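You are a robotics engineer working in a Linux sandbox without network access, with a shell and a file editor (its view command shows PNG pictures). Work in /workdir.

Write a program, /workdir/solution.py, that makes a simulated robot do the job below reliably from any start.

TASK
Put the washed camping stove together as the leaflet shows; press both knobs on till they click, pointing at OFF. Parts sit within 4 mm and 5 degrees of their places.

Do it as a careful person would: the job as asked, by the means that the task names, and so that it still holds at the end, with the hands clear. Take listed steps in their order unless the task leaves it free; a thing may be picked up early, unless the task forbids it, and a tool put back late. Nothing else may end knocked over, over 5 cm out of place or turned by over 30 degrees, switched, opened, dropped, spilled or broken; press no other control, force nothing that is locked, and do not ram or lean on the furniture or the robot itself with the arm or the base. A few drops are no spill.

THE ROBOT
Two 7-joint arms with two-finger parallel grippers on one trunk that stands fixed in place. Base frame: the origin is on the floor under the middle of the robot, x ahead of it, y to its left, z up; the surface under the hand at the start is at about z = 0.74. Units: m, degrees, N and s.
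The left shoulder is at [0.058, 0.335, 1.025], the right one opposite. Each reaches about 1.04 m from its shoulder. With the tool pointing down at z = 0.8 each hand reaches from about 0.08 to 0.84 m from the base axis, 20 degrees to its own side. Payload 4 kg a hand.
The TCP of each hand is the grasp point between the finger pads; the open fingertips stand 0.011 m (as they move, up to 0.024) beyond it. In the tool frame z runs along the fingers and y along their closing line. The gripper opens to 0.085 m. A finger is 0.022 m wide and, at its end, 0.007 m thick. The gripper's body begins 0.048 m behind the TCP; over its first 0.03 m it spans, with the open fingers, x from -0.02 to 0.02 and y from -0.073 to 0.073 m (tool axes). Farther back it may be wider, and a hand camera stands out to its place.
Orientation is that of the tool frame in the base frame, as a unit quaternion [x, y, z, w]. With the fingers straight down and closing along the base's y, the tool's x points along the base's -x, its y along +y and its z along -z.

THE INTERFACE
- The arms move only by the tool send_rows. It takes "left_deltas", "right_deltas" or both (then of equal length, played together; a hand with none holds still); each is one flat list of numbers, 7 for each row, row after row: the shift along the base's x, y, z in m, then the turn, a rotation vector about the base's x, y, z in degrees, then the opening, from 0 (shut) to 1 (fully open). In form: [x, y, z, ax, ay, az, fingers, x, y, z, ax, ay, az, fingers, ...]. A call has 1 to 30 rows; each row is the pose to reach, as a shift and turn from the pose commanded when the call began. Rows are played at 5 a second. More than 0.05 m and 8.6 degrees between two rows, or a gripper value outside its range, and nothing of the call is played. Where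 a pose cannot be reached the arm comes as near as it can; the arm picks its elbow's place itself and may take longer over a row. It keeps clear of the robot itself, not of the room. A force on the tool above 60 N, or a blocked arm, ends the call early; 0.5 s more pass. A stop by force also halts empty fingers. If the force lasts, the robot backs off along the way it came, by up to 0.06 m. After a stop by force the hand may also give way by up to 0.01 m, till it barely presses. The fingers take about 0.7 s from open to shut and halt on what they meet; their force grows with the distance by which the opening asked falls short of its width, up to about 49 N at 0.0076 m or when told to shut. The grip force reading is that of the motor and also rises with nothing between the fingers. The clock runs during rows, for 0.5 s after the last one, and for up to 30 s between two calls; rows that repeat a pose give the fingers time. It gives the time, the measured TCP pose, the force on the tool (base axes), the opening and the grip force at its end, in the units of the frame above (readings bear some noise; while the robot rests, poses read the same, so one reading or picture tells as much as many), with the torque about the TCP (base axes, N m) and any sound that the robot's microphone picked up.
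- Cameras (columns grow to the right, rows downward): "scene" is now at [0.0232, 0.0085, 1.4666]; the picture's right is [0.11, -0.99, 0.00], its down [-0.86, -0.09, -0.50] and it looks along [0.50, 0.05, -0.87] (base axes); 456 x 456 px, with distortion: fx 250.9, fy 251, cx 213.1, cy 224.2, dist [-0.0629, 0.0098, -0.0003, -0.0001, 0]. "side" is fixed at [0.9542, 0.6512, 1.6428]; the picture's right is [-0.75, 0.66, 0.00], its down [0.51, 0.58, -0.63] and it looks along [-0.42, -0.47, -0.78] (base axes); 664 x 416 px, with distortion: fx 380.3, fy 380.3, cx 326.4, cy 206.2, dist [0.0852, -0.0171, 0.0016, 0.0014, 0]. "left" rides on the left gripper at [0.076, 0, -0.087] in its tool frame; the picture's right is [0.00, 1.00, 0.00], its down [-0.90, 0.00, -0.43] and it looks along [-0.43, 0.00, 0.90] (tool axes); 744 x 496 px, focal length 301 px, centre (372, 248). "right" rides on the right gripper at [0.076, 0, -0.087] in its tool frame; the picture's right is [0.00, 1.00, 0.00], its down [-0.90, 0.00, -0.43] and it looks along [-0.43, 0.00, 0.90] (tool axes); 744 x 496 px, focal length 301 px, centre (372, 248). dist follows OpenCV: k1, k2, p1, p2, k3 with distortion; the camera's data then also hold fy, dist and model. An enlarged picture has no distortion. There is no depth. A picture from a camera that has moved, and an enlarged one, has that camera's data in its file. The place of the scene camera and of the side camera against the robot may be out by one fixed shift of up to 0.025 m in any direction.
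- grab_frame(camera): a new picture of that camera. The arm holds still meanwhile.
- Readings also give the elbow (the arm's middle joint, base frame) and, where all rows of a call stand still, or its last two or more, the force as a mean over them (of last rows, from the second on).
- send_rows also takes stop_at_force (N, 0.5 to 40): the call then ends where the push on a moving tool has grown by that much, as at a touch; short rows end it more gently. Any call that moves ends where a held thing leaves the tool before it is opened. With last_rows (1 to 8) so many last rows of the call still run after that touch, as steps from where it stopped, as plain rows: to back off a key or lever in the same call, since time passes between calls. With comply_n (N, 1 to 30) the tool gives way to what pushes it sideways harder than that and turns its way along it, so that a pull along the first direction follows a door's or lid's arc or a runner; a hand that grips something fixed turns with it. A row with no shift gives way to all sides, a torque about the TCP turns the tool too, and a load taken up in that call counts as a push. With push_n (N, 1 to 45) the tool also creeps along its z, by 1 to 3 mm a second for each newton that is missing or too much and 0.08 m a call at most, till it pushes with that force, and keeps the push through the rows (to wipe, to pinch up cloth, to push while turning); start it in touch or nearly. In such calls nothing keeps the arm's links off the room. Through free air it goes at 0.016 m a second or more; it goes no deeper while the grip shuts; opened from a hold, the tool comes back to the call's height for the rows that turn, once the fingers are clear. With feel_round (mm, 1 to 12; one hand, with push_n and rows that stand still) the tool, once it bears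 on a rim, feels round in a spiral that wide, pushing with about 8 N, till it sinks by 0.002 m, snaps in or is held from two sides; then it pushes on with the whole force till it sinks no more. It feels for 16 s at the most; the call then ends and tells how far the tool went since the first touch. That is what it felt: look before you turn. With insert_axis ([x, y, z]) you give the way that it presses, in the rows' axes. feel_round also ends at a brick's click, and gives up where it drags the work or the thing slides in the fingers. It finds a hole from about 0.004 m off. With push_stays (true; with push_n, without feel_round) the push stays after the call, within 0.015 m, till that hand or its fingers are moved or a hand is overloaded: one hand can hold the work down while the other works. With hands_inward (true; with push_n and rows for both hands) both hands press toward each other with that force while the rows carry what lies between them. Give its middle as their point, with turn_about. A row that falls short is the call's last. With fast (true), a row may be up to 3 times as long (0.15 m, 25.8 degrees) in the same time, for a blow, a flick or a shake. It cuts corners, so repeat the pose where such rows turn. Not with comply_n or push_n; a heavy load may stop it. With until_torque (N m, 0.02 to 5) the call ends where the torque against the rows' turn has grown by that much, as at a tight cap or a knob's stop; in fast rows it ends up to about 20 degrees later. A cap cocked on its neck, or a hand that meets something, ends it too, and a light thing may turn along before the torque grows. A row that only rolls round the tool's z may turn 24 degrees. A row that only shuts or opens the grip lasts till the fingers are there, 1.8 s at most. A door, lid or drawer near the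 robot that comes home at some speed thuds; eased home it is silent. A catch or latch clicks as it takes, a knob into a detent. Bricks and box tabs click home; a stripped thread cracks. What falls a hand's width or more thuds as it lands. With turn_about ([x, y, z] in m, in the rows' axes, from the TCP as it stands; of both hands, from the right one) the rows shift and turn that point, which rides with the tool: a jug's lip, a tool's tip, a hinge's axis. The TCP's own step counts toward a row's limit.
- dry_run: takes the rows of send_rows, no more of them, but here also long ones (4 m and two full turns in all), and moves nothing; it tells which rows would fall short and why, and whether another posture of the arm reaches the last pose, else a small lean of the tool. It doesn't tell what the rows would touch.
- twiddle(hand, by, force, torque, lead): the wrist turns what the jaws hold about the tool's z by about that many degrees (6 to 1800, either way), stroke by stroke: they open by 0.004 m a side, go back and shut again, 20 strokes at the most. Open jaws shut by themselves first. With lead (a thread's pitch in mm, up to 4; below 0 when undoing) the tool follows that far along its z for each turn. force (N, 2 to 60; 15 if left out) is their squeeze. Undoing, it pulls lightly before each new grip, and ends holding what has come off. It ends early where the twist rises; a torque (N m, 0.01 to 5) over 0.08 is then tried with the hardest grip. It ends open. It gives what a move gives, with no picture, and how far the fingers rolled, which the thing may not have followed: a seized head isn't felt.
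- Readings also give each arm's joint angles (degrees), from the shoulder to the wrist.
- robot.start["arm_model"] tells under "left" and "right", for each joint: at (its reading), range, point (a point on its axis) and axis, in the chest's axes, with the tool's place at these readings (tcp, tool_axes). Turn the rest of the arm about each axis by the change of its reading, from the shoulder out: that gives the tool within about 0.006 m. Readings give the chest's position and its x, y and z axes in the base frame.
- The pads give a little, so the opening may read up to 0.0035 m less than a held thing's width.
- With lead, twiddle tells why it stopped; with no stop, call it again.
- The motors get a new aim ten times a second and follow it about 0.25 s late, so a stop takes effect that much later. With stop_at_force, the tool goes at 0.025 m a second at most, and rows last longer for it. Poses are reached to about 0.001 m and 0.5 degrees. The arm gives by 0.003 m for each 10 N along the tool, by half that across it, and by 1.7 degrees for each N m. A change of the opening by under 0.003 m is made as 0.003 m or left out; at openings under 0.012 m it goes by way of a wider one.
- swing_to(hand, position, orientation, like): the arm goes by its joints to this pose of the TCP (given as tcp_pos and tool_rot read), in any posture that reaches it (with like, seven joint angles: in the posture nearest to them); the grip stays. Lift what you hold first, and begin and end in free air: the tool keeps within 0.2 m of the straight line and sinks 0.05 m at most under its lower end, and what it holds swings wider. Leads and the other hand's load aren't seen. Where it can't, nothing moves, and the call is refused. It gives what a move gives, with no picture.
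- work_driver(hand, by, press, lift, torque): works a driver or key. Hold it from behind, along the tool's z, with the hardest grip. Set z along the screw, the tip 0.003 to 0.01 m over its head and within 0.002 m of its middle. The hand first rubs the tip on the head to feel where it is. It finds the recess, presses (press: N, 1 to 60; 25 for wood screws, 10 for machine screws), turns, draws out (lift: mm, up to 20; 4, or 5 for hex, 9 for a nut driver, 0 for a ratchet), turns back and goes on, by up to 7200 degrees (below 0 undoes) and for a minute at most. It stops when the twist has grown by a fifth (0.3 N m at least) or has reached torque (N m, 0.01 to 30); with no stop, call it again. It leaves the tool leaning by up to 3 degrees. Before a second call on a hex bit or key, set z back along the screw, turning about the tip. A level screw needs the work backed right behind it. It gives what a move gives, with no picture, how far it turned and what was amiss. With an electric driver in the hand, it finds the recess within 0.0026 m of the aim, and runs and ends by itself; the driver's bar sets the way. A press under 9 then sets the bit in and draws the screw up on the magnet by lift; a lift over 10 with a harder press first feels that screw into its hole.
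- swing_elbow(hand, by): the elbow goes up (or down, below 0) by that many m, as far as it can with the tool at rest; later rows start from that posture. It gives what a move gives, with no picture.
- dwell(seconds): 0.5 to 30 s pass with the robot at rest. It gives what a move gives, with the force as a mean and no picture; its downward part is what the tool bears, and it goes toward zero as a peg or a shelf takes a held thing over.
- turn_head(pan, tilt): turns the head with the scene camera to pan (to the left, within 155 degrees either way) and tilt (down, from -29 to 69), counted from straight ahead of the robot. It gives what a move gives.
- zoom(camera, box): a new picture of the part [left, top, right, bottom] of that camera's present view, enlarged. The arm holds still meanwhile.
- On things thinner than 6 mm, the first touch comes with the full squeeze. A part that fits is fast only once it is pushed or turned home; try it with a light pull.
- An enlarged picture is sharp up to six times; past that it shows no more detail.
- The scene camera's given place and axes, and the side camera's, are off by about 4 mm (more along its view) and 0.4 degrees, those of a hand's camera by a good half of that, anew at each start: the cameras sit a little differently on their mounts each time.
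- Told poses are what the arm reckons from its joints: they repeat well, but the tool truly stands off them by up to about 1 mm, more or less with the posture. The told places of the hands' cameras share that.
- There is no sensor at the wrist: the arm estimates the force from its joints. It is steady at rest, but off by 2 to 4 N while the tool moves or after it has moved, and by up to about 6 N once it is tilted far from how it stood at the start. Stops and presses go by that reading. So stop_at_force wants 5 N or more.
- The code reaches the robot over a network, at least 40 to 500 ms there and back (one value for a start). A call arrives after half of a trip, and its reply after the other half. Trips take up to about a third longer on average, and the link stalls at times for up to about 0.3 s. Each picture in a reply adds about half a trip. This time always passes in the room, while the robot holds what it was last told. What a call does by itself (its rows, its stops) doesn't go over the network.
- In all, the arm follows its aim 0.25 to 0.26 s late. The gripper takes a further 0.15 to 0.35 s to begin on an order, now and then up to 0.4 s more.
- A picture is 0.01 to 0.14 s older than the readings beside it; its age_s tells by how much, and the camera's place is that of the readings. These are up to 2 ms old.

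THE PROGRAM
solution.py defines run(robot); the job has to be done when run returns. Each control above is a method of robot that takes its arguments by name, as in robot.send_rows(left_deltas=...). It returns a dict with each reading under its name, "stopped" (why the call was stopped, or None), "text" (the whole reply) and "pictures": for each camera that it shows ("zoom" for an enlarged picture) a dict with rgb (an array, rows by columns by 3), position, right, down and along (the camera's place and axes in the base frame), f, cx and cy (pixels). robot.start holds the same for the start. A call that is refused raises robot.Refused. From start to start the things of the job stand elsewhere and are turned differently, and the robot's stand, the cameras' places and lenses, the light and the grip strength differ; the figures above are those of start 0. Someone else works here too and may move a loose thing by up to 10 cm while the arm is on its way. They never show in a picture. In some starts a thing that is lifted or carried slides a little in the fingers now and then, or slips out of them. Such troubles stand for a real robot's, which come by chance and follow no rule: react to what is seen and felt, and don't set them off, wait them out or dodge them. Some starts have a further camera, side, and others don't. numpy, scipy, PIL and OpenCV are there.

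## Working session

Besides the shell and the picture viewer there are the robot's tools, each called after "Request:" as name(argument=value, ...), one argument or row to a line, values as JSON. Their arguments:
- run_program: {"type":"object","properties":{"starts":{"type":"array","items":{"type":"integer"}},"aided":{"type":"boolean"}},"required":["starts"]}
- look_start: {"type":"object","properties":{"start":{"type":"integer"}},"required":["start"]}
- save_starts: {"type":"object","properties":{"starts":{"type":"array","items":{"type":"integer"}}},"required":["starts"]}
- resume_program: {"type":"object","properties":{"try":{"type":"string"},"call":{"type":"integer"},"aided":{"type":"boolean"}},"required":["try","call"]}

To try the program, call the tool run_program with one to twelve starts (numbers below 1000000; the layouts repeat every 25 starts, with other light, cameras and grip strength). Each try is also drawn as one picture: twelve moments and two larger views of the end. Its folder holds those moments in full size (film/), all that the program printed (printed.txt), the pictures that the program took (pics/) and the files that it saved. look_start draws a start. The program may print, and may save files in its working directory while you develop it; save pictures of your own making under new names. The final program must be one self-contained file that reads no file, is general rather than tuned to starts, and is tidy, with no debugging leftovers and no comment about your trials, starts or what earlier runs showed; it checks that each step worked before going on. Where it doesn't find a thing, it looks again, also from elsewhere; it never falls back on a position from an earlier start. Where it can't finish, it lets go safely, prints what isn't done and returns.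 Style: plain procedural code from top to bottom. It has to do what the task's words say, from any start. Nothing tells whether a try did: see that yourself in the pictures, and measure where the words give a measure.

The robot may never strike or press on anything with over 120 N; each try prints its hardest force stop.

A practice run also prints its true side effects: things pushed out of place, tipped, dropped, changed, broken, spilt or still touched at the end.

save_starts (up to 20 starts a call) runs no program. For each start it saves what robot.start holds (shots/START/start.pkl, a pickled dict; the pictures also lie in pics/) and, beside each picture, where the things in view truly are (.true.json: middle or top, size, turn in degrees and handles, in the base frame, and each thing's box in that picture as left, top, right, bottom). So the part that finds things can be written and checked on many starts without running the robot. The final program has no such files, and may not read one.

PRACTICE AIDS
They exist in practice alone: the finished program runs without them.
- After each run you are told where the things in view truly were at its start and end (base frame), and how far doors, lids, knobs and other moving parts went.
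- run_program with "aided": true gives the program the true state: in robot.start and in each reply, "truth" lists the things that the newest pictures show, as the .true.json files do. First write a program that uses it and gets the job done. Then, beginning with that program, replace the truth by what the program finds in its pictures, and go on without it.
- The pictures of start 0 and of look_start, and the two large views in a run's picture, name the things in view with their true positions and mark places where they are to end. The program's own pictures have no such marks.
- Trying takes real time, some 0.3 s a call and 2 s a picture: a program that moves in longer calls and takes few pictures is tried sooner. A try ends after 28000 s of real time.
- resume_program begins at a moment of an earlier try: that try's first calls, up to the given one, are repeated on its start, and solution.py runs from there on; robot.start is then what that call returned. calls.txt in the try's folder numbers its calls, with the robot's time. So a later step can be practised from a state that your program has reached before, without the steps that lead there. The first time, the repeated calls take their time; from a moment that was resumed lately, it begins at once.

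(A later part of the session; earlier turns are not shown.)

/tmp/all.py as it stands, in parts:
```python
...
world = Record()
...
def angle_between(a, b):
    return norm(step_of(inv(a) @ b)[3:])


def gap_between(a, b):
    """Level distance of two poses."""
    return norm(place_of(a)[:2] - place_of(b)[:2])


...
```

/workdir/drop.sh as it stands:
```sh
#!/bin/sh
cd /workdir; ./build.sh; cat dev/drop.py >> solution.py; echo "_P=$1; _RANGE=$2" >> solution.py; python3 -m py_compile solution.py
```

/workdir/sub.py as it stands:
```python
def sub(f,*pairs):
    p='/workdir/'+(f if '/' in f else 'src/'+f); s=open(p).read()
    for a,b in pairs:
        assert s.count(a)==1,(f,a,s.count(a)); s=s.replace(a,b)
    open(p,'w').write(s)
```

```bash
cd /workdir; cat src/f_find.py
```

```text
# ---------------------------------------------------------------- finding things

def set_up(robot):
    world.robot, world.reading = robot, robot.start
    world.opening = {hand: FULL_OPENING for hand in HANDS}
    world.wrist_sense, world.camera, world.stove, world.table_edge, world.carried = {}, {}, None, None, None
    world.leaflet_edges, world.awkward = {1: 320.0, -1: 320.0}, {hand: [] for hand in HANDS}
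    for hand in HANDS:
        model, shot = robot.start["arm_model"][hand], robot.start["pictures"][hand]
        world.wrist_sense[hand] = -np.sign(np.dot(model["axis"][6], model["tool_axes"][2]))
        told = shift(*np.multiply(shot["position"], 1000))
        told[:3, :3] = Rotation.from_matrix(np.c_[shot["right"], shot["down"], shot["along"]]).as_matrix()
        world.camera[hand] = Record(mount=inv(tool_pose(hand)) @ told, focus=shot["f"], calibrated=False,
                                    size=np.array(shot["rgb"].shape[1::-1]), tint=np.median(warmth_of(shot["rgb"] * 1.0)))
    pairs = ([DRIP] * 2, BODIES, FLAMES, CAPS, [PAN] * 2, [KNOB] * 2, [SHIELD] * 2)
    world.parts = [Record(kind=kind, side=side, pose=None, last_seen=None, home=None, done=False, tries=0)
                   for pair in pairs for kind, side in zip(pair, (1, -1))]


def calibrate(hand):
    """Find from the open finger pads how the camera truly sits on the hand."""
    camera, shape = world.camera[hand], finger_shape(grip_width(hand))
    picture = take_picture(hand, place_of(tool_pose(hand) @ shift(z=-5)), 45)
    picture.free[3:-3, 3:-3] = 1
    steps = np.mgrid[-6:6.1:0.75, -7.5:7.6:0.75, -14:14.1:2].reshape(3, -1).T @ camera.mount[:3, :3].T
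    fit = locate(shape, picture, picture.tool @ motion(np.c_[steps, 0 * steps]), 0.75, (5, 5, 5, 0.2, 0.2, 0.2))
    if fit.quality > 0.6:
        camera.mount, camera.calibrated = inv(fit.pose) @ picture.pose, True


def overview(offset=0):
    """Pictures of the whole table from both hands."""
    pictures = []
    for hand in HANDS:
        unwind(hand)
        rise(hand, 40)
        world.opening[hand] = FULL_OPENING
    rows = ((500, 12), (620, 18), (740, 28))
    for y, (x, lean) in [(450, row) for row in rows] + [(160, row) for row in rows[::-1]]:
        travel({hand: [frame((x + offset, (y + offset) * SIDE[hand], TABLE + 420)) @ stance(lean) @ shift(*-CAMERA_PLACE)]
                for hand in HANDS})
        for hand in HANDS:
            if not world.camera[hand].calibrated:
                calibrate(hand)
            pictures.append(take_picture(hand))
    for hand in HANDS:
        world.camera[hand].tint = np.percentile(np.concatenate(
            [warmth_of(picture.colour)[picture.free > 0] for picture in pictures if picture.hand == hand]), 75)
    return pictures


def find_stove(pictures):
    fits = []
    for picture in pictures:
        if abs(picture.pose[1, 3]) < 300:
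            rough = best_poses(STOVE, [picture], sweep(STOVE, picture, DECK, 3, range(-12, 13, 3)), 4, 1, 1)[0]
            fits.append(locate(STOVE, picture, poses_round(rough.pose, 4.5, 1.5, (-1, 0, 1)), 1.5, (5, 5, 3, 0, 0, 3)))
    fits = [fit for fit in fits if fit.quality > 0.55]
    if not fits:
        return False
    best = max(fits, key=lambda fit: fit.quality)
    steps = [step_of(inv(best.pose) @ fit.pose) for fit in fits if gap_between(fit.pose, best.pose) < 6]
    pose = best.pose @ motion(np.median(steps, axis=0))
    stove = frame((*place_of(pose)[:2], DECK), yaw_of(pose))
    if world.stove is None or gap_between(stove, world.stove) > 2.5 or angle_between(stove, world.stove) > 1:
        for part in world.parts:
            if part.done:
                part.pose = stove @ inv(world.stove) @ part.pose
        world.stove = stove
    if world.table_edge is None:
        lines = poses_round(stove @ shift(-300, 0, TABLE - DECK), (130, 0), 1)
        world.table_edge = best_poses(TABLE_EDGE, pictures, lines, 1.5, 1, 1)[0].pose[0, 3]
    return True


def candidates(kind, pictures, count):
    """The best fits of such a part standing on the table."""
    level, grain, turns = (TABLE + 4, 4, range(0, 180, 5)) if kind is SHIELD else (TABLE, 2, (0,))
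    rough = []
    for picture in pictures:
        poses = sweep(kind.outline, picture, level, grain, turns)
        rough += best_poses(kind.outline, [picture], poses, 1.5 * grain, count, kind.radius)
    rough = [fit for fit in rough if not on_stove(fit.pose, 10)]
    chosen = []
    for fit in sorted(rough, key=lambda fit: -fit.score):
        if len(chosen) < 2 * count and sum(gap_between(fit.pose, other.pose) < kind.radius for other in chosen) < 2:
            chosen.append(fit)
    return [pin_down(kind, fit.picture, fit.pose, 5, 1.5) for fit in chosen]


def spacing(kind):
    """The room that such a part takes for itself round its middle."""
    return 18 if kind is SHIELD else 0.75 * kind.radius


def find_parts(pictures):
    """Give each missing part the best fit that no other part has."""
    missing = [part for part in world.parts if part.pose is None]
    fits = [(kind, fit) for kind in KINDS if any(part.kind is kind for part in missing)
            for fit in candidates(kind, pictures, kind.count + 2)]
    for kind, fit in sorted(fits, key=lambda pair: -pair[1].quality):
        waiting = [part for part in missing if part.kind is kind and part.pose is None]
        taken = any(gap_between(part.pose, fit.pose) < spacing(kind) + spacing(part.kind)
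                    for part in world.parts if part.pose is not None)
        if waiting and not taken and fit.quality > 0.62:
            part = max(waiting, key=lambda part: part.side * (fit.pose[1, 3] - world.stove[1, 3]))
            part.pose = fit.pose
    for kind in KINDS:
        pair = [part for part in missing if part.kind is kind and part.pose is not None]
        if len(pair) == 2 and pair[0].pose[1, 3] < pair[1].pose[1, 3]:
            pair[0].pose, pair[1].pose = pair[1].pose, pair[0].pose
    for part in missing:
        if part.pose is not None and (part.home is None or part.kind is SHIELD):
            part.home = part.pose


def survey():
    """Find the stove and all parts whose place is not known, from other viewpoints too if need be."""
    for offset in (0, 50, -30):
        pictures = overview(offset)
        if find_stove(pictures) or world.stove is not None:
            find_parts(pictures)
            if all(part.pose is not None for part in world.parts):
                return
    if world.stove is None:
        raise Trouble("the stove was not found")


def look_down_on(spot, height, aside=0, slant=0):
    """A picture from above, from a little aside or slanting, taken by the hand that gets there best."""
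    views = []
    for hand in HANDS:
        leans = np.arange(5, 46, 5)
        tools = np.array([frame(spot, bearing(hand, spot)) @ shift(-height * np.tan(np.radians(lean - 11)), aside, height)
                          @ stance(lean) @ shift(*-CAMERA_PLACE) for lean in leans])
        costs = strain(hand, tools) + crowding(tools, FULL_OPENING, obstacles(None, shift())) + np.abs(leans - 12 - slant) / 8
        views.append((costs.min() + abs(spot[1] - SHOULDER[hand][1]) / 500, hand, tools[costs.argmin()]))
    _, hand, tool = min(views, key=lambda view: view[0])
    get_ready(hand)
    world.opening[hand] = FULL_OPENING
    move(hand, tool)
    return take_picture(hand)


def landings(kind, spot, reach, count=200000):
    """Poses in which a part may have come to rest round the spot: on a face, on its side, or leaning."""
    pick = np.random.default_rng(0)
    usual = (90,) if kind is SHIELD else (0, 90, 180) if can_roll(kind) else (0,)
    tilt = pick.choice(usual, count) + pick.normal(size=count) * pick.choice((0, 0, 18) if can_roll(kind) else (0, 15, 45), count)
    spin = pick.normal(size=count) * pick.choice((0, 0, 12) if kind is SHIELD else (180,), count)
    poses = np.tile(np.eye(4), (count, 1, 1))
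    poses[:, :3, :3] = Rotation.from_euler("ZXZ", np.c_[pick.uniform(0, 360, count), tilt, spin], degrees=True).as_matrix()
    poses[:, :2, 3] = spot[:2] + reach * pick.normal(size=(count, 2))
    ground = np.where(on_stove(poses, -5), DECK + pick.uniform(0, 22, count), TABLE + pick.choice((0, 0, 0, 6), count))
    poses = poses @ shift(z=-kind.height / 2)
    poses[:, 2, 3] += ground - heights_of(kind, poses).min(axis=1)
    return poses


def has_room(kind, poses):
    """For each pose, whether such a part could be there: neither under the ground nor where another one is."""
    middles = poses @ shift(z=kind.height / 2)
    free = heights_of(kind, poses).min(axis=1) > np.where(on_stove(middles), DECK - 12, TABLE - 4)
    for other in world.parts:
        if other.pose is not None:
            apart = 7 if other.done and other.kind is not kind else kind.height / 2 + 10
            free &= norm(place_of(middles) - middle_of(other.kind, other.pose), axis=1) > apart
    return free


def find_tumbled(kind, pictures, poses):
    """The pose, in any attitude, at which all the pictures show such a part best; or None."""
    middle = shift(z=kind.height / 2)
    for narrowing, count in ((1, 60), (0.75, 30), (0.55, 12), (0.4, 6), (0.4, 1)):
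        grain, poses = narrowing * (2 + kind.radius / 14), poses[has_room(kind, poses)]
        if len(poses) == 0:
            return None
        fits = best_poses(kind.solid, pictures, poses, grain, count, grain)
        spread = np.repeat((0.7 * grain, 0.8 * np.degrees(grain / kind.radius)), 3)
        poses = np.concatenate([scatter(fit.pose @ middle, spread, 9000 // count) for fit in fits]) @ inv(middle)
    return fits[0].pose if fits[0].score > 0.45 else None


def confirm(kind, hand, pose):
    """The fit of a part at this pose in an enlarged picture; one that rests on the table is fitted as doing so."""
    picture = take_picture(hand, middle_of(kind, pose), kind.radius + 20)
    fit = pin_tumbled(kind, picture, pose)
    heights = heights_of(kind, fit.pose) - TABLE
    if kind is SHIELD and heights.max() < 10:
        spread = (3, 0, 3, 0, 2, 0)
        return locate(kind.solid, picture, scatter(laid_flat(fit.pose), spread, 1000), 1.2, spread)
    if kind is not SHIELD and heights.min() < 8 and tilt_of(fit.pose) < 20:
        level = pin_down(kind, picture, frame((*middle_of(kind, fit.pose)[:2], TABLE), yaw_of(fit.pose)), 4, 1.2)
        if level.quality > fit.quality - 0.05:
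            return level
    if heights.min() < 3:
        ray = middle_of(kind, fit.pose) - place_of(picture.pose)
        fit.pose = shift(*-heights.min() * ray / ray[2]) @ fit.pose
    return fit


def search(part):
    """Find a part again that is not where it was: near there however it lies, or else standing anywhere."""
    if part.last_seen is not None:
        kind, spot = part.kind, np.r_[place_of(part.last_seen)[:2], TABLE]
        pictures = [look_down_on(spot, 320, aside, slant) for aside, slant in ((-120, 0), (0, 25), (120, 0))]
        find_parts(pictures)
        standing = np.empty((0, 4, 4)) if part.pose is None else scatter(part.pose, (2, 1, 1, 2, 1, 1), 1000)
        if kind is SHIELD and len(standing) and best_poses(SHEET, pictures, standing, 1.5, 1, 1)[0].score > 0.55:
            return
        part.pose = None
        for reach, aside, slant in ((55, 70, 0), (140, -50, 20)):
            guess = find_tumbled(kind, pictures, np.concatenate([standing, landings(kind, spot, reach)]))
            if guess is not None:
                view = look_down_on(middle_of(kind, guess), 260, aside * np.sign(guess[1, 3] - world.stove[1, 3]), slant)
                fit = confirm(kind, view.hand, guess)
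                if fit.quality > 0.6 and has_room(kind, fit.pose[None])[0]:
                    part.pose = fit.pose
                    return
    part.tries += 8
    survey()


def lose(part, last_seen):
    part.pose, part.last_seen, part.done = None, last_seen, False
```

```bash
cd /workdir; cat src/g_job.py; cat src/z_log.py; cat dev/drop.py; cat rep.py
```

```text
# ---------------------------------------------------------------- the steps of the job

def stack_on(side):
    """The burner's parts that are on so far, from the body upward."""
    return [part for part in world.parts if part.done and part.side == side and part.kind in BODIES + FLAMES + CAPS]


def holds(hand, kind):
    return max(kind.width - 3.5, 1) < grip_width(hand) < kind.width + 5


def look_closely(hand, part):
    """Measure anew where the part stands before the fingers; one that has tumbled shows better from above."""
    kind, pose = part.kind, part.pose
    if upright_on_table(pose) and tilt_of(pose) < 0.01:
        fit = pin_down(kind, take_picture(hand, middle_of(kind, pose), kind.radius + 25), pose, 12, 1.2)
        if fit.quality < 0.68:
            lose(part, pose)
            raise Trouble("it is not where it was")
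        part.pose = part.home = fit.pose


def take(part, choose_way):
    """Pick the part up, choosing the way anew if it turns out to lie differently; returns that way."""
    for _ in range(3):
        way = choose_way()
        if way is None:
            lose(part, part.pose)
            raise Trouble("no hand can take it where it lies")
        kind, hand, expected = part.kind, way.hand, part.pose
        tool = expected @ way.grasp
        back = shift(z=kind.height - way.hold[2] + 15) if tilt_of(expected) < 10 else shift(*-45 * tool[:3, 2])
        get_ready(hand)
        world.opening[hand] = kind.width + 2 * kind.gap
        cross_to(hand, shift(z=max(sag_of(hand, back @ tool), 0)) @ back @ tool)
        move(hand, back @ tool, pace=25)
        look_closely(hand, part)
        if gap_between(part.pose, expected) < 6 and angle_between(part.pose, expected) < 12:
            break
    else:
        raise Trouble("it does not stay in place")
    tool = part.pose @ way.grasp
    settle(hand, back @ tool, 0.8)
    feel_along(hand, place_of(tool) - place_of(tool_pose(hand)), 10, 5)
    if norm(place_of(tool) - place_of(tool_pose(hand))) < (3 if upright_on_table(part.pose) else 5):
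        set_grip(hand, 0)
        if holds(hand, kind):
            way.held = inv(tool_pose(hand)) @ part.pose
            way.held[1, 3] = inv(way.grasp)[1, 3]
            world.carried = way
            return way
        set_grip(hand, kind.width + 2 * kind.gap)
    move(hand, back @ tool, pace=25)
    lose(part, part.pose)
    raise Trouble("the fingers missed it")


def look_in_hand(way):
    """Measure how the part sits in the fingers now."""
    kind, tool = way.part.kind, tool_pose(way.hand)
    if not holds(way.hand, kind):
        raise Trouble("it is not in the fingers")
    if kind is not SHIELD:
        picture = take_picture(way.hand, middle_of(kind, tool @ way.held), kind.radius + 18)
        tilt = 1.2 if can_roll(kind) else 2.5
        fit = pin_loosely(kind, picture, tool @ way.held, (2, 2, 3, tilt, tilt), in_hand=True)
        if fit.quality < 0.55:
            raise Trouble("it can't be made out in the fingers")
        way.held = inv(tool) @ fit.pose


def look_at_seat(part, hand):
    """The part's seat, measured on what it is to sit on."""
    kind, seat, stack = part.kind, seat_of(part), stack_on(part.side)
    if kind is KNOB or kind is SHIELD or not stack:
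        shape, height = SPINDLE if kind is KNOB else CHANNEL if kind is SHIELD else JET, 0
    else:
        shape, height = stack[-1].kind.shape, stack[-1].kind.seat
    base = seat @ shift(z=height - kind.seat)
    picture = take_picture(hand, place_of(base @ shift(z=10)), np.abs(shape.edges[:, 0, :2]).max() + 18)
    fit = locate(shape, picture, poses_round(base, 5.6, 0.7), 0.8, (2, 2, 0.4, 0, 0, 0.3 if kind is SHIELD else 0), base)
    if fit.quality < 0.6:
        raise Trouble("its seat is not to be seen")
    # The cap has the play of all that is under it, the body only its own.
    middle = (place_of(fit.pose) + place_of(stack[0].pose)) / 2 if kind is PAN else place_of(fit.pose)
    return frame((*middle[:2], seat[2, 3]), yaw_of(fit.pose))


def put_on_seat(way):
    """Carry the part to its seat and lower it till it is down on it; returns the seat as it was seen."""
    part, kind, hand = way.part, way.part.kind, way.hand
    aside = (-40 - 2 * min(way.lean, 45), 25 * part.side) if kind is SHIELD else (-60, 0)
    aside = np.subtract(aside, (way.hold[0], 0.85 * way.hold[1]))
    for nudge in ((0, 0), (0, 0), (1, 0), (-1, 0), (0, 1), (0, -1)):
        rise(hand)
        tool = aloft(hand, seat_of(part) @ way.spin @ inv(way.held))
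        cross_to(hand, shift(*turn("z", heading_of(tool))[:2, :2] @ aside) @ tool, pace=30)
        look_in_hand(way)
        seat = look_at_seat(part, hand)
        tool = seat @ shift(*np.multiply(nudge, (3 if kind is SHIELD else 1, 1))) @ way.spin @ inv(way.held)
        ready = shift(z=kind.entry + 7) @ tool
        move(hand, aloft(hand, tool), ready, pace=25)
        settle(hand, ready, 0.35)
        feel_down(hand, kind.entry + 14, 8)
        if tool_pose(hand)[2, 3] - tool[2, 3] < (10 if kind is SHIELD else 2.2):
            return seat
    raise Trouble("it does not go down on its seat")


def put_on_table(way, pose):
    """Set the held part down gently in this pose, away from its seat."""
    hand, kind, tool = way.hand, way.part.kind, pose @ inv(way.held)
    rise(hand)
    cross_to(hand, aloft(hand, tool), pace=30)
    move(hand, shift(z=kind.entry + 10) @ tool, pace=25)
    feel_down(hand, kind.entry + 18, 8)
    let_go(hand, kind)
    lose(way.part, pose)


def let_go(hand, kind):
    set_grip(hand, max(13, kind.width + 8))
    world.carried = None
    rise(hand, 12)


def check_seat(part, hand, seat):
    """Look whether the part sits as it should, and note where it is."""
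    kind = part.kind
    picture = take_picture(hand, middle_of(kind, seat), kind.radius + 25)
    fit = pin_loosely(kind, picture, seat, (3, 1, 2, 3, 1) if kind is SHIELD else (2, 2, 1.5, 1.5, 1.5))
    off = step_of(inv(seat) @ fit.pose)
    seated = (fit.quality > 0.55 and norm(off[:3]) < (5 if kind is SHIELD else 3.5) and abs(off[5]) < 3.5
              and tilt_of(fit.pose) < (7 if kind is SHIELD else 3.5))
    part.pose = fit.pose if seated else seat
    return seated


def press_knob(part, hand):
    """Press the knob down with the shut fingertips, harder and harder, till it clicks."""
    top = seat_of(part)[2, 3] + KNOB.height
    tool = frame((*place_of(part.pose)[:2], top + tip_length(0)), bearing(hand, place_of(part.pose))) @ stance(0)
    world.opening[hand] = 0
    move(hand, aloft(hand, tool), shift(z=8) @ tool, pace=25)
    settle(hand, shift(z=8) @ tool, 0.5)
    rest = push_on(hand)
    clicked = False
    if feel_down(hand, 14, 6, 2):
        while not clicked and push_on(hand) - rest < 50 and tool_pose(hand)[2, 3] > tool[2, 3] - 5:
            stopped = play({hand: [shift(z=-1.5) @ tool_pose(hand)] * 2})
            clicked = bool(world.reading.get("heard"))
            if stopped:
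                break
    rise(hand, 8)
    if not clicked:
        raise Trouble("it does not click")


def slide_to_edge(part):
    """Press on a shield that lies on the table and draw it till its end stands out over the front edge."""
    slide, start = plan_slide(part), frame(middle_of(SHIELD, part.pose) - (0, 0, 1.5))
    way = slide and plan(part, start, shift(*slide.steps[-1]) @ start, kind=FINGERTIPS)
    lose(part, start)
    if way is None:
        raise Trouble("no hand can take it where it lies")
    hand, tool = way.hand, start @ way.grasp
    get_ready(hand)
    world.opening[hand] = 0
    cross_to(hand, aloft(hand, tool))
    move(hand, shift(z=12) @ tool, pace=25)
    feel_down(hand, 24, 8)
    pressing = tool_pose(hand)
    travel({hand: [shift(*step) @ pressing for step in slide.steps]}, 12, push_n=12)
    rise(hand)
    part.last_seen = shift(*slide.steps[-1]) @ start


def fit_part(part):
    way = take(part, lambda: plan(part, part.pose, seat_of(part)))
    hand, seat = way.hand, put_on_seat(way)
    part.pose = seat
    let_go(hand, part.kind)
    if part.kind is SHIELD:
        move(hand, shift(y=-70 * part.side, z=30) @ tool_pose(hand))
    part.done = check_seat(part, hand, seat)
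    if part.done and part.kind is KNOB:
        part.done = False
        press_knob(part, hand)
        part.done = check_seat(part, hand, seat @ shift(z=-1))
    if not part.done:
        lose(part, seat)
        raise Trouble("it does not sit right")


def attend_to(part):
    """Do the next thing that this part needs."""
    if part.pose is None:
        search(part)
    elif upright_on_table(part.pose):
        fit_part(part)
    elif part.kind is not SHIELD:
        way = take(part, lambda: plan_rescue(part))
        put_on_table(way, way.goal @ way.spin)
    elif abs(part.pose[2, 1]) > 0.75 and not on_stove(part.pose) and not plan(part, part.pose, seat_of(part)):
        slide_to_edge(part)
    else:
        fit_part(part)


def free_hand():
    """Put what a hand still holds back on the table, or note where it has fallen."""
    way = world.carried
    try:
        if holds(way.hand, way.part.kind):
            put_on_table(way, way.goal @ way.spin if not on_stove(way.goal) else way.part.home)
    except Trouble as trouble:
        print(f"The {name_of(way.part)}: {trouble}")
    if world.carried:
        if holds(way.hand, way.part.kind):
            feel_down(way.hand, tool_pose(way.hand)[2, 3] - TABLE, 8, 10)
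            set_grip(way.hand, way.part.kind.width + 12)
        world.carried = None
        lose(way.part, tool_pose(way.hand) @ way.held)
        world.robot.dwell(seconds=1)


def inspect(side):
    """Look from above whether the uppermost parts on this side are still in place."""
    done = [part for part in world.parts if part.done and part.side == side]
    burner = [part for part in done if part.kind not in (KNOB, SHIELD)]
    doubtful = [part for part in done if part.kind in (PAN, KNOB, SHIELD)] + [part for part in burner if part.kind is not PAN][-1:]
    for aside in (0, -70 * side):
        picture = look_down_on(place_of(world.stove @ shift(-30, 90 * side)), 270, aside)
        if aside:
            find_stove([picture])
        doubtful = [part for part in doubtful if not check_seat(part, picture.hand, part.pose)]
        if not doubtful:
            break
    for part in doubtful:
        print(f"The {name_of(part)} is out of place.")
        lose(part, part.pose)
        if part.kind not in (KNOB, SHIELD):
            burner[-1].done = False
    return not doubtful


def name_of(part):
    return f"{part.kind.name} ({'left' if part.side > 0 else 'right'})"


def work_through():
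    """Fit the parts in their order till all are on and have been seen to stay so.

    Parts that have gone astray come first, and after any trouble near the stove what is on it is looked over.
    """
    unsure = set()
    while True:
        waiting = [part for part in world.parts if not part.done]
        astray = [part for part in waiting if part.pose is not None and not upright_on_table(part.pose)]
        astray += [part for part in waiting if part.pose is None and part.last_seen is not None and not astray]
        if unsure and not astray:
            side = unsure.pop()
            if not inspect(side):
                unsure.add(side)
            continue
        if not waiting:
            return
        part = astray[-1] if astray else waiting[0]
        part.tries += 1
        if part.tries > 24:
            raise Trouble(f"Giving up on the {name_of(part)}.")
        try:
            attend_to(part)
            if all(part.done for part in world.parts):
                unsure = {1, -1}
        except Trouble as trouble:
            print(f"The {name_of(part)}: {trouble}")
            if any(on_stove(tool_pose(hand), 60) for hand in HANDS):
                unsure.add(part.side)
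            if world.carried:
                free_hand()


def run(robot):
    set_up(robot)
    try:
        survey()
        work_through()
    except Trouble as trouble:
        print(trouble)
    for hand in HANDS:
        try:
            park(hand)
        except Trouble as trouble:
            print(f"The {hand} hand could not be parked: {trouble}")
    left = [name_of(part) for part in world.parts if not part.done]
    print("Not done: " + ", ".join(left) if left else "The stove is put together.")


import os as _os, pickle as _pk, sys as _sys, time as _time
np.set_printoptions(suppress=True,precision=1,linewidth=200)
_J=[]; _prepare=prepare; _n=[0]; _run=run; _calls=[0]
_TN={'knob':'stove knob'}
def _true(kind,near):
    T=getattr(world,'truth',None) or []
    c=[t for t in T if t['name']==_TN.get(kind.name,kind.name)]
    if not c: return ''
    t=min(c,key=lambda t:norm(np.array(t['centre'][:2])*1e3-place_of(near)[:2]))
    e=middle_of(kind,near)-np.array(t['centre'])*1e3
    return 'err %s'%e+(' yaw %.1f'%wrap(yaw_of(near)-t['yaw']-(45 if kind is PAN else 90),kind.symmetry) if kind.symmetry>10 else '')+' tilt %.1f/%s'%(tilt_of(near),t['tilt'])
class _Spy:
    def __init__(s,r): s._r=r; s.start=r.start; s.Refused=r.Refused
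    def __getattr__(s,k):
        def f(**kw):
            _calls[0]+=1; r=getattr(s._r,k)(**kw)
            if r.get('pictures'):
                T=r.get('truth'); world.truth=T['things'] if isinstance(T,dict) else T
            for l in r['text'].split('\n'):
                if 'heard' in l: print('   [%s (%r) at %s in %s]'%(l,r.get('heard'),r.get('clock'),_sys._getframe(2).f_code.co_name))
            if k=='swing_to': print('   SWING',kw['hand'],world.reading[kw['hand']+'_joint angles'],'->',r[kw['hand']+'_joint angles'])
            for h in HANDS:
                if h+'_joint angles' in r: _J.append(r[h+'_joint angles'])
            if k=='send_rows' and 'short' in r['text']: print('   SHORT',[l for l in r['text'].split('\n') if 'short' in l][:2],[(h,r[h+'_joint angles'],np.round(np.multiply(r[h+'_tcp_pos'],1e3))) for h in HANDS if h+'_deltas' in kw])
            if r.get('stopped') and 'stop_at_force' not in kw: print('   STOPPED',r['stopped'],r.get('clock'),[(h,np.round(np.multiply(r[h+'_tcp_pos'],1e3))) for h in HANDS if h+'_deltas' in kw])
            return r
        return f
def _stack():
    f=_sys._getframe(1); names=[]; part=None
    while f:
        if f.f_code.co_name[0] not in '_<' and f.f_globals is globals(): names.append(f.f_code.co_name)
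        if part is None and f.f_code.co_name in ('attend_to','fit_part','search','check_seat') : part=f.f_locals.get('part')
        f=f.f_back
    return names,part
def prepare(shot,hand,tool,opening):
    d={k:v for k,v in shot.items() if k!='rgb'}; d['png']=cv2.imencode('.png',shot['rgb'])[1]
    names,part=_stack()
    tag=names[2]+(' '+part.kind.name if part else '')
    state=dict(camera={h:vars(c).copy() for h,c in world.camera.items()},stove=world.stove,edge=world.table_edge,parts=[(p.pose,p.home,p.done) for p in world.parts],part=part and [p is part for p in world.parts].index(True),held=getattr(world,'carried',None) and world.carried.held)
    _pk.dump(dict(shot=d,hand=hand,tool=tool,opening=opening,truth=getattr(world,'truth',None),tag=tag,clock=world.reading['clock'],state=state),open('pic%03d.pkl'%_n[0],'wb')); _n[0]+=1
    return _prepare(shot,hand,tool,opening)
def _wrap(name,after):
    fn=globals()[name]
    def _g(*a,**k):
        r=fn(*a,**k); after(r,*a); return r
    globals()[name]=_g
_last=[None]
_wrap('locate',lambda r,*a:_last.__setitem__(0,r))
def _q(): return '#%03d q%.2f'%(_n[0]-1,_last[0].quality)
_wrap('calibrate',lambda r,h:print('calib',h,_q(),place_of(world.camera[h].mount)))
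_wrap('find_stove',lambda r,p:print('stove',r,None if world.stove is None else (place_of(world.stove),round(yaw_of(world.stove),2),round(world.table_edge-world.stove[0,3],1)),[round(c.tint,2) for c in world.camera.values()]))
_wrap('find_parts',lambda r,p:print('found #%03d'%(_n[0]-1),'; '.join('%s %s'%(''.join(w[0] for w in q.kind.name.split()),'MISSING' if q.pose is None else place_of(q.pose)[:2].round()) for q in world.parts if not q.done)))
def _ws(r): return r and (r.hand,'lean %.0f'%r.lean,'cost %.1f'%r.cost)
_take=take
def take(part,choose):
    def _c():
        r=choose(); print('==',name_of(part),'t=%.0f'%world.reading['clock'],_ws(r),'' if upright_on_table(part.pose) else 'TILT %.0f goal %s'%(tilt_of(part.pose),r and round(tilt_of(r.goal@r.spin)))); return r
    return _take(part,_c)
_wrap('plan_slide',lambda r,p:print('== slide',r and (round(r.cost,1),r.steps[2:,:2].round().tolist())))
_wrap('find_tumbled',lambda r,k,*a:print('  tumbled',k.name,None if r is None else _true(k,r)))
_wrap('confirm',lambda r,k,h,p:print('  confirm #%03d q%.2f'%(_n[0]-1,r.quality),'stands' if upright_on_table(r.pose) else 'stray',place_of(inv(world.stove)@r.pose).round(),_true(k,r.pose)))
_wrap('look_closely',lambda r,h,p:print('  low',_q(),_true(p.kind,p.pose)))
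_wrap('look_in_hand',lambda r,w:print('  hand',_q(),'w %.1f'%grip_width(w.hand),step_of(w.grasp@w.held),_true(w.part.kind,tool_pose(w.hand)@w.held)))
_wrap('look_at_seat',lambda r,p,h:print('  seat',_q(),step_of(inv(seat_of(p))@r)[[0,1,5]]))
_wrap('check_seat',lambda r,p,h,s:print('  check',p.kind.name.replace(' ','_'),_q(),'ok' if r else 'BAD',step_of(inv(s)@_last[0].pose),_true(p.kind,_last[0].pose)))
def _fd(r,h,*a):
    f=_sys._getframe(2)
    while f.f_code.co_name=='feel_down': f=f.f_back
    L=f.f_locals
    if 'tool' in L: print('  down in',f.f_code.co_name,r,place_of(tool_pose(h))-place_of(L['tool']),'F',world.reading[h+'_force']) if r or f.f_code.co_name!='take' else None
_wrap('feel_along',_fd)
_rise=rise
def rise(hand,*a):
    f=_sys._getframe(1)
    if f.f_code.co_name=='press_knob': print('  pressed',world.reading[hand+'_force'],place_of(tool_pose(hand))-place_of(f.f_locals['tool']))
    return _rise(hand,*a)
_attend=attend_to
def attend_to(part):
    s={k:v for k,v in vars(world).items() if k not in('robot','reading','parts','truth')}
    s['parts']=[{k:v for k,v in vars(p).items() if k!='kind'} for p in world.parts]
    _os.path.exists('snap%04d.pkl'%_calls[0]) or _pk.dump(s,open('snap%04d.pkl'%_calls[0],'wb')); print('-- call',_calls[0],name_of(part))
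    return _attend(part)
def run(robot):
    import io,contextlib,traceback
    with open('log.txt','w') as f, contextlib.redirect_stdout(f):
        try: _run(_Spy(robot))
        except Exception: traceback.print_exc(file=f)
        print('JOINTS',np.min(_J,axis=0),np.max(_J,axis=0))
        print('END t=%.0f cpu=%.0f'%(world.reading['clock'],_time.process_time()))
    print(''.join(open('log.txt').readlines()[-3:]))


_rng=np.random.default_rng(int(abs(1e6*np.sin(_time.time()*1e3))))
_take2=take; _had=set()
def take(part,choose):
    way=_take2(part,choose); way.fall=1e9
    i=[p is part for p in world.parts].index(True)
    if i not in _had and _rng.random()<_P[i//2]: way.fall=_rng.uniform(*_RANGE)
    _had.add(i); return way
_play=play
def play(paths,**options):
    way=world.carried
    if not way or way.hand not in paths or options or not hasattr(way,'fall'): return _play(paths,**options)
    hand=way.hand; poses=paths[hand]; start=tool_pose(hand)
    d=np.cumsum(norm(np.diff([place_of(p) for p in [start]+poses],axis=0),axis=1))
    if d[-1]<way.fall:
        way.fall-=d[-1]; return _play(paths)
    k=int(np.argmax(d>=way.fall)); way.fall=1e9; poses=(poses+poses[-1:]*3)[:min(k+3,30)]; numbers=[]
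    for i,pose in enumerate(poses):
        rotation = Rotation.from_matrix(pose[:3, :3] @ start[:3, :3].T).as_rotvec(degrees=True)
        numbers += [*(place_of(pose) - place_of(start)) / 1000, *rotation, 0 if i<k else min(way.part.kind.width+14,85)/85]
    world.reading=world.robot.send_rows(**{hand+'_deltas':[float(v) for v in numbers]})
    _play({hand:[tool_pose(hand)]*5})
    print('DROP',name_of(way.part),place_of(inv(world.stove)@tool_pose(hand)@way.held).round())
    return 'the held thing left the tool'
import sys,glob,re,numpy as np
"""anomalies in logs"""
for run in [r for p in sys.argv[1:] for r in sorted(glob.glob('/workdir/runs/'+p))]:
    L=open(run+'/log.txt').read().split('\n'); print('#####',run.split('/')[-1],[l for l in L if l.startswith('END')])
    cur='';seen=set()
    for l in L:
        bad=False
        if l.startswith('=='):
            cur=l.split(' t=')[0][3:]; bad=float((re.findall(r'cost ([\d.]+)',l) or [99])[0])>8; n=0
            if bad: print('  ',l)
            continue
        q=re.search(r'q(-?[\d.]+)',l); q=float(q.group(1)) if q else 1
        e=re.search(r"err \[([^\]]*)\]",l); e=np.array(e.group(1).split(),float) if e else np.zeros(3)
        w=l.split()
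        if not w or w[0] in('END','stove','--') or l.startswith('The stove'): continue
        if w[0]=='calib': bad=q<.8
        elif w[0]=='found': bad='MISSING' in l or 'found #013' not in l; l=l[:70] if 'MISSING' not in l else l
        elif w[0]=='low': bad=q<.74 or np.abs(e).max()>1.7
        elif w[0]=='hand':
            v=np.array(re.search(r"\[([^\]]*)\]",l).group(1).split(),float)
            bad='shield' not in cur and (q<.6 or np.abs(e).max()>1.9 or np.abs(v[:5]).max()>2.2)
        elif w[0]=='seat':
            v=np.array(re.search(r"\[([^\]]*)\]",l).group(1).split(),float); bad=q<.75 or np.abs(v).max()>2.7
        elif w[0]=='check': bad=q<.65 or 'BAD' in l or np.abs(e).max()>2.2
        elif w[0]=='down':
            v=np.array(re.search(r"\[([^\]]*)\]",l).group(1).split(),float); bad=abs(v[2])>1.6 or w[2]=='take'
        elif w[0]=='pressed': bad=False
        elif w[0]=='[heard:': bad='snap' not in l or 'press_knob' not in l
        elif w[0]=='STOPPED': bad=True; l=l.replace('; the commanded pose is now the measured one','').replace('stopped in ','').replace('the held thing ','')
        else: bad='held thing' not in l
        if bad: print('  ',''.join(x[0] for x in cur.replace('(','').split()),l.strip().replace('array','')[:170])
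```

```bash
cd /workdir; cat sub.py; python3 - <<'E'
from sub import sub
sub('f_find.py',("gap_between(stove, world.stove) > 2.5 or angle_between(stove, world.stove) > 1:","gap_between(stove, world.stove) > 3.5 or angle_between(stove, world.stove) > 1.3:"))
E
grep -n "angle_between(stove" src/f_find.py; ./drop.sh "(.2,.2,.2,.25,.2,.3,.3)" "(30,260)"; cat rep2.py
```

```text
def sub(f,*pairs):
    p='/workdir/'+(f if '/' in f else 'src/'+f); s=open(p).read()
    for a,b in pairs:
        assert s.count(a)==1,(f,a,s.count(a)); s=s.replace(a,b)
    open(p,'w').write(s)
65:    if world.stove is None or gap_between(stove, world.stove) > 3.5 or angle_between(stove, world.stove) > 1.3:
import sys,glob,re
N=int(sys.argv[1])
for run in [r for p in sys.argv[2:] for r in sorted(glob.glob('/workdir/runs/'+p))]:
    L=open(run+'/log.txt').read().split('\n'); print('#####',run.split('/')[-1],[l[:40] for l in L if l.startswith(('END','Not done','Trace'))])
    eps=[];cur=None
    for l in L:
        if l.startswith('DROP') or (cur is None and l.startswith('The ') and not l.startswith('The stove is')):
            cur=[]; eps.append(cur)
        if cur is not None:
            cur.append(l)
            if l.startswith('  check') and ' ok ' in l and any(x.startswith('  down in put_on_seat') for x in cur[-6:]): cur=None
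    for e in eps:
        out=[]
        for l in e:
            w=l.split()
            if not w or w[0] in('--','seat','[heard:','pressed','END') or 'held thing' in l or (w[0]=='check' and ' ok ' in l) : continue
            if w[0]=='found': l='found '+w[1]+(' MISSING' if 'MISSING' in l else '')
            if w[0] in('low','hand','check'): l=' '.join(w[:3 if w[0]!='check' else 12])+' '+(re.findall(r"err .*",l) or [''])[0]
            if w[0]=='==': l='== '+l.split(' t=')[-1]
            if w[0]=='The': l='! '+l.split('): ')[-1]
            out.append(re.sub(r' +',' ',re.sub(r"array|np.float64|[()']|yaw \S+ ",'',l.strip())).replace('[ ','[')[:110])
        easy=sum(o.startswith(('==','!','confirm')) for o in out)<=4 and not any('stray' in o for o in out)
        print('  ',out[0],'-> easy' if easy else '')
        if not easy:
            for o in out[1:N]: print('       ',o)
```

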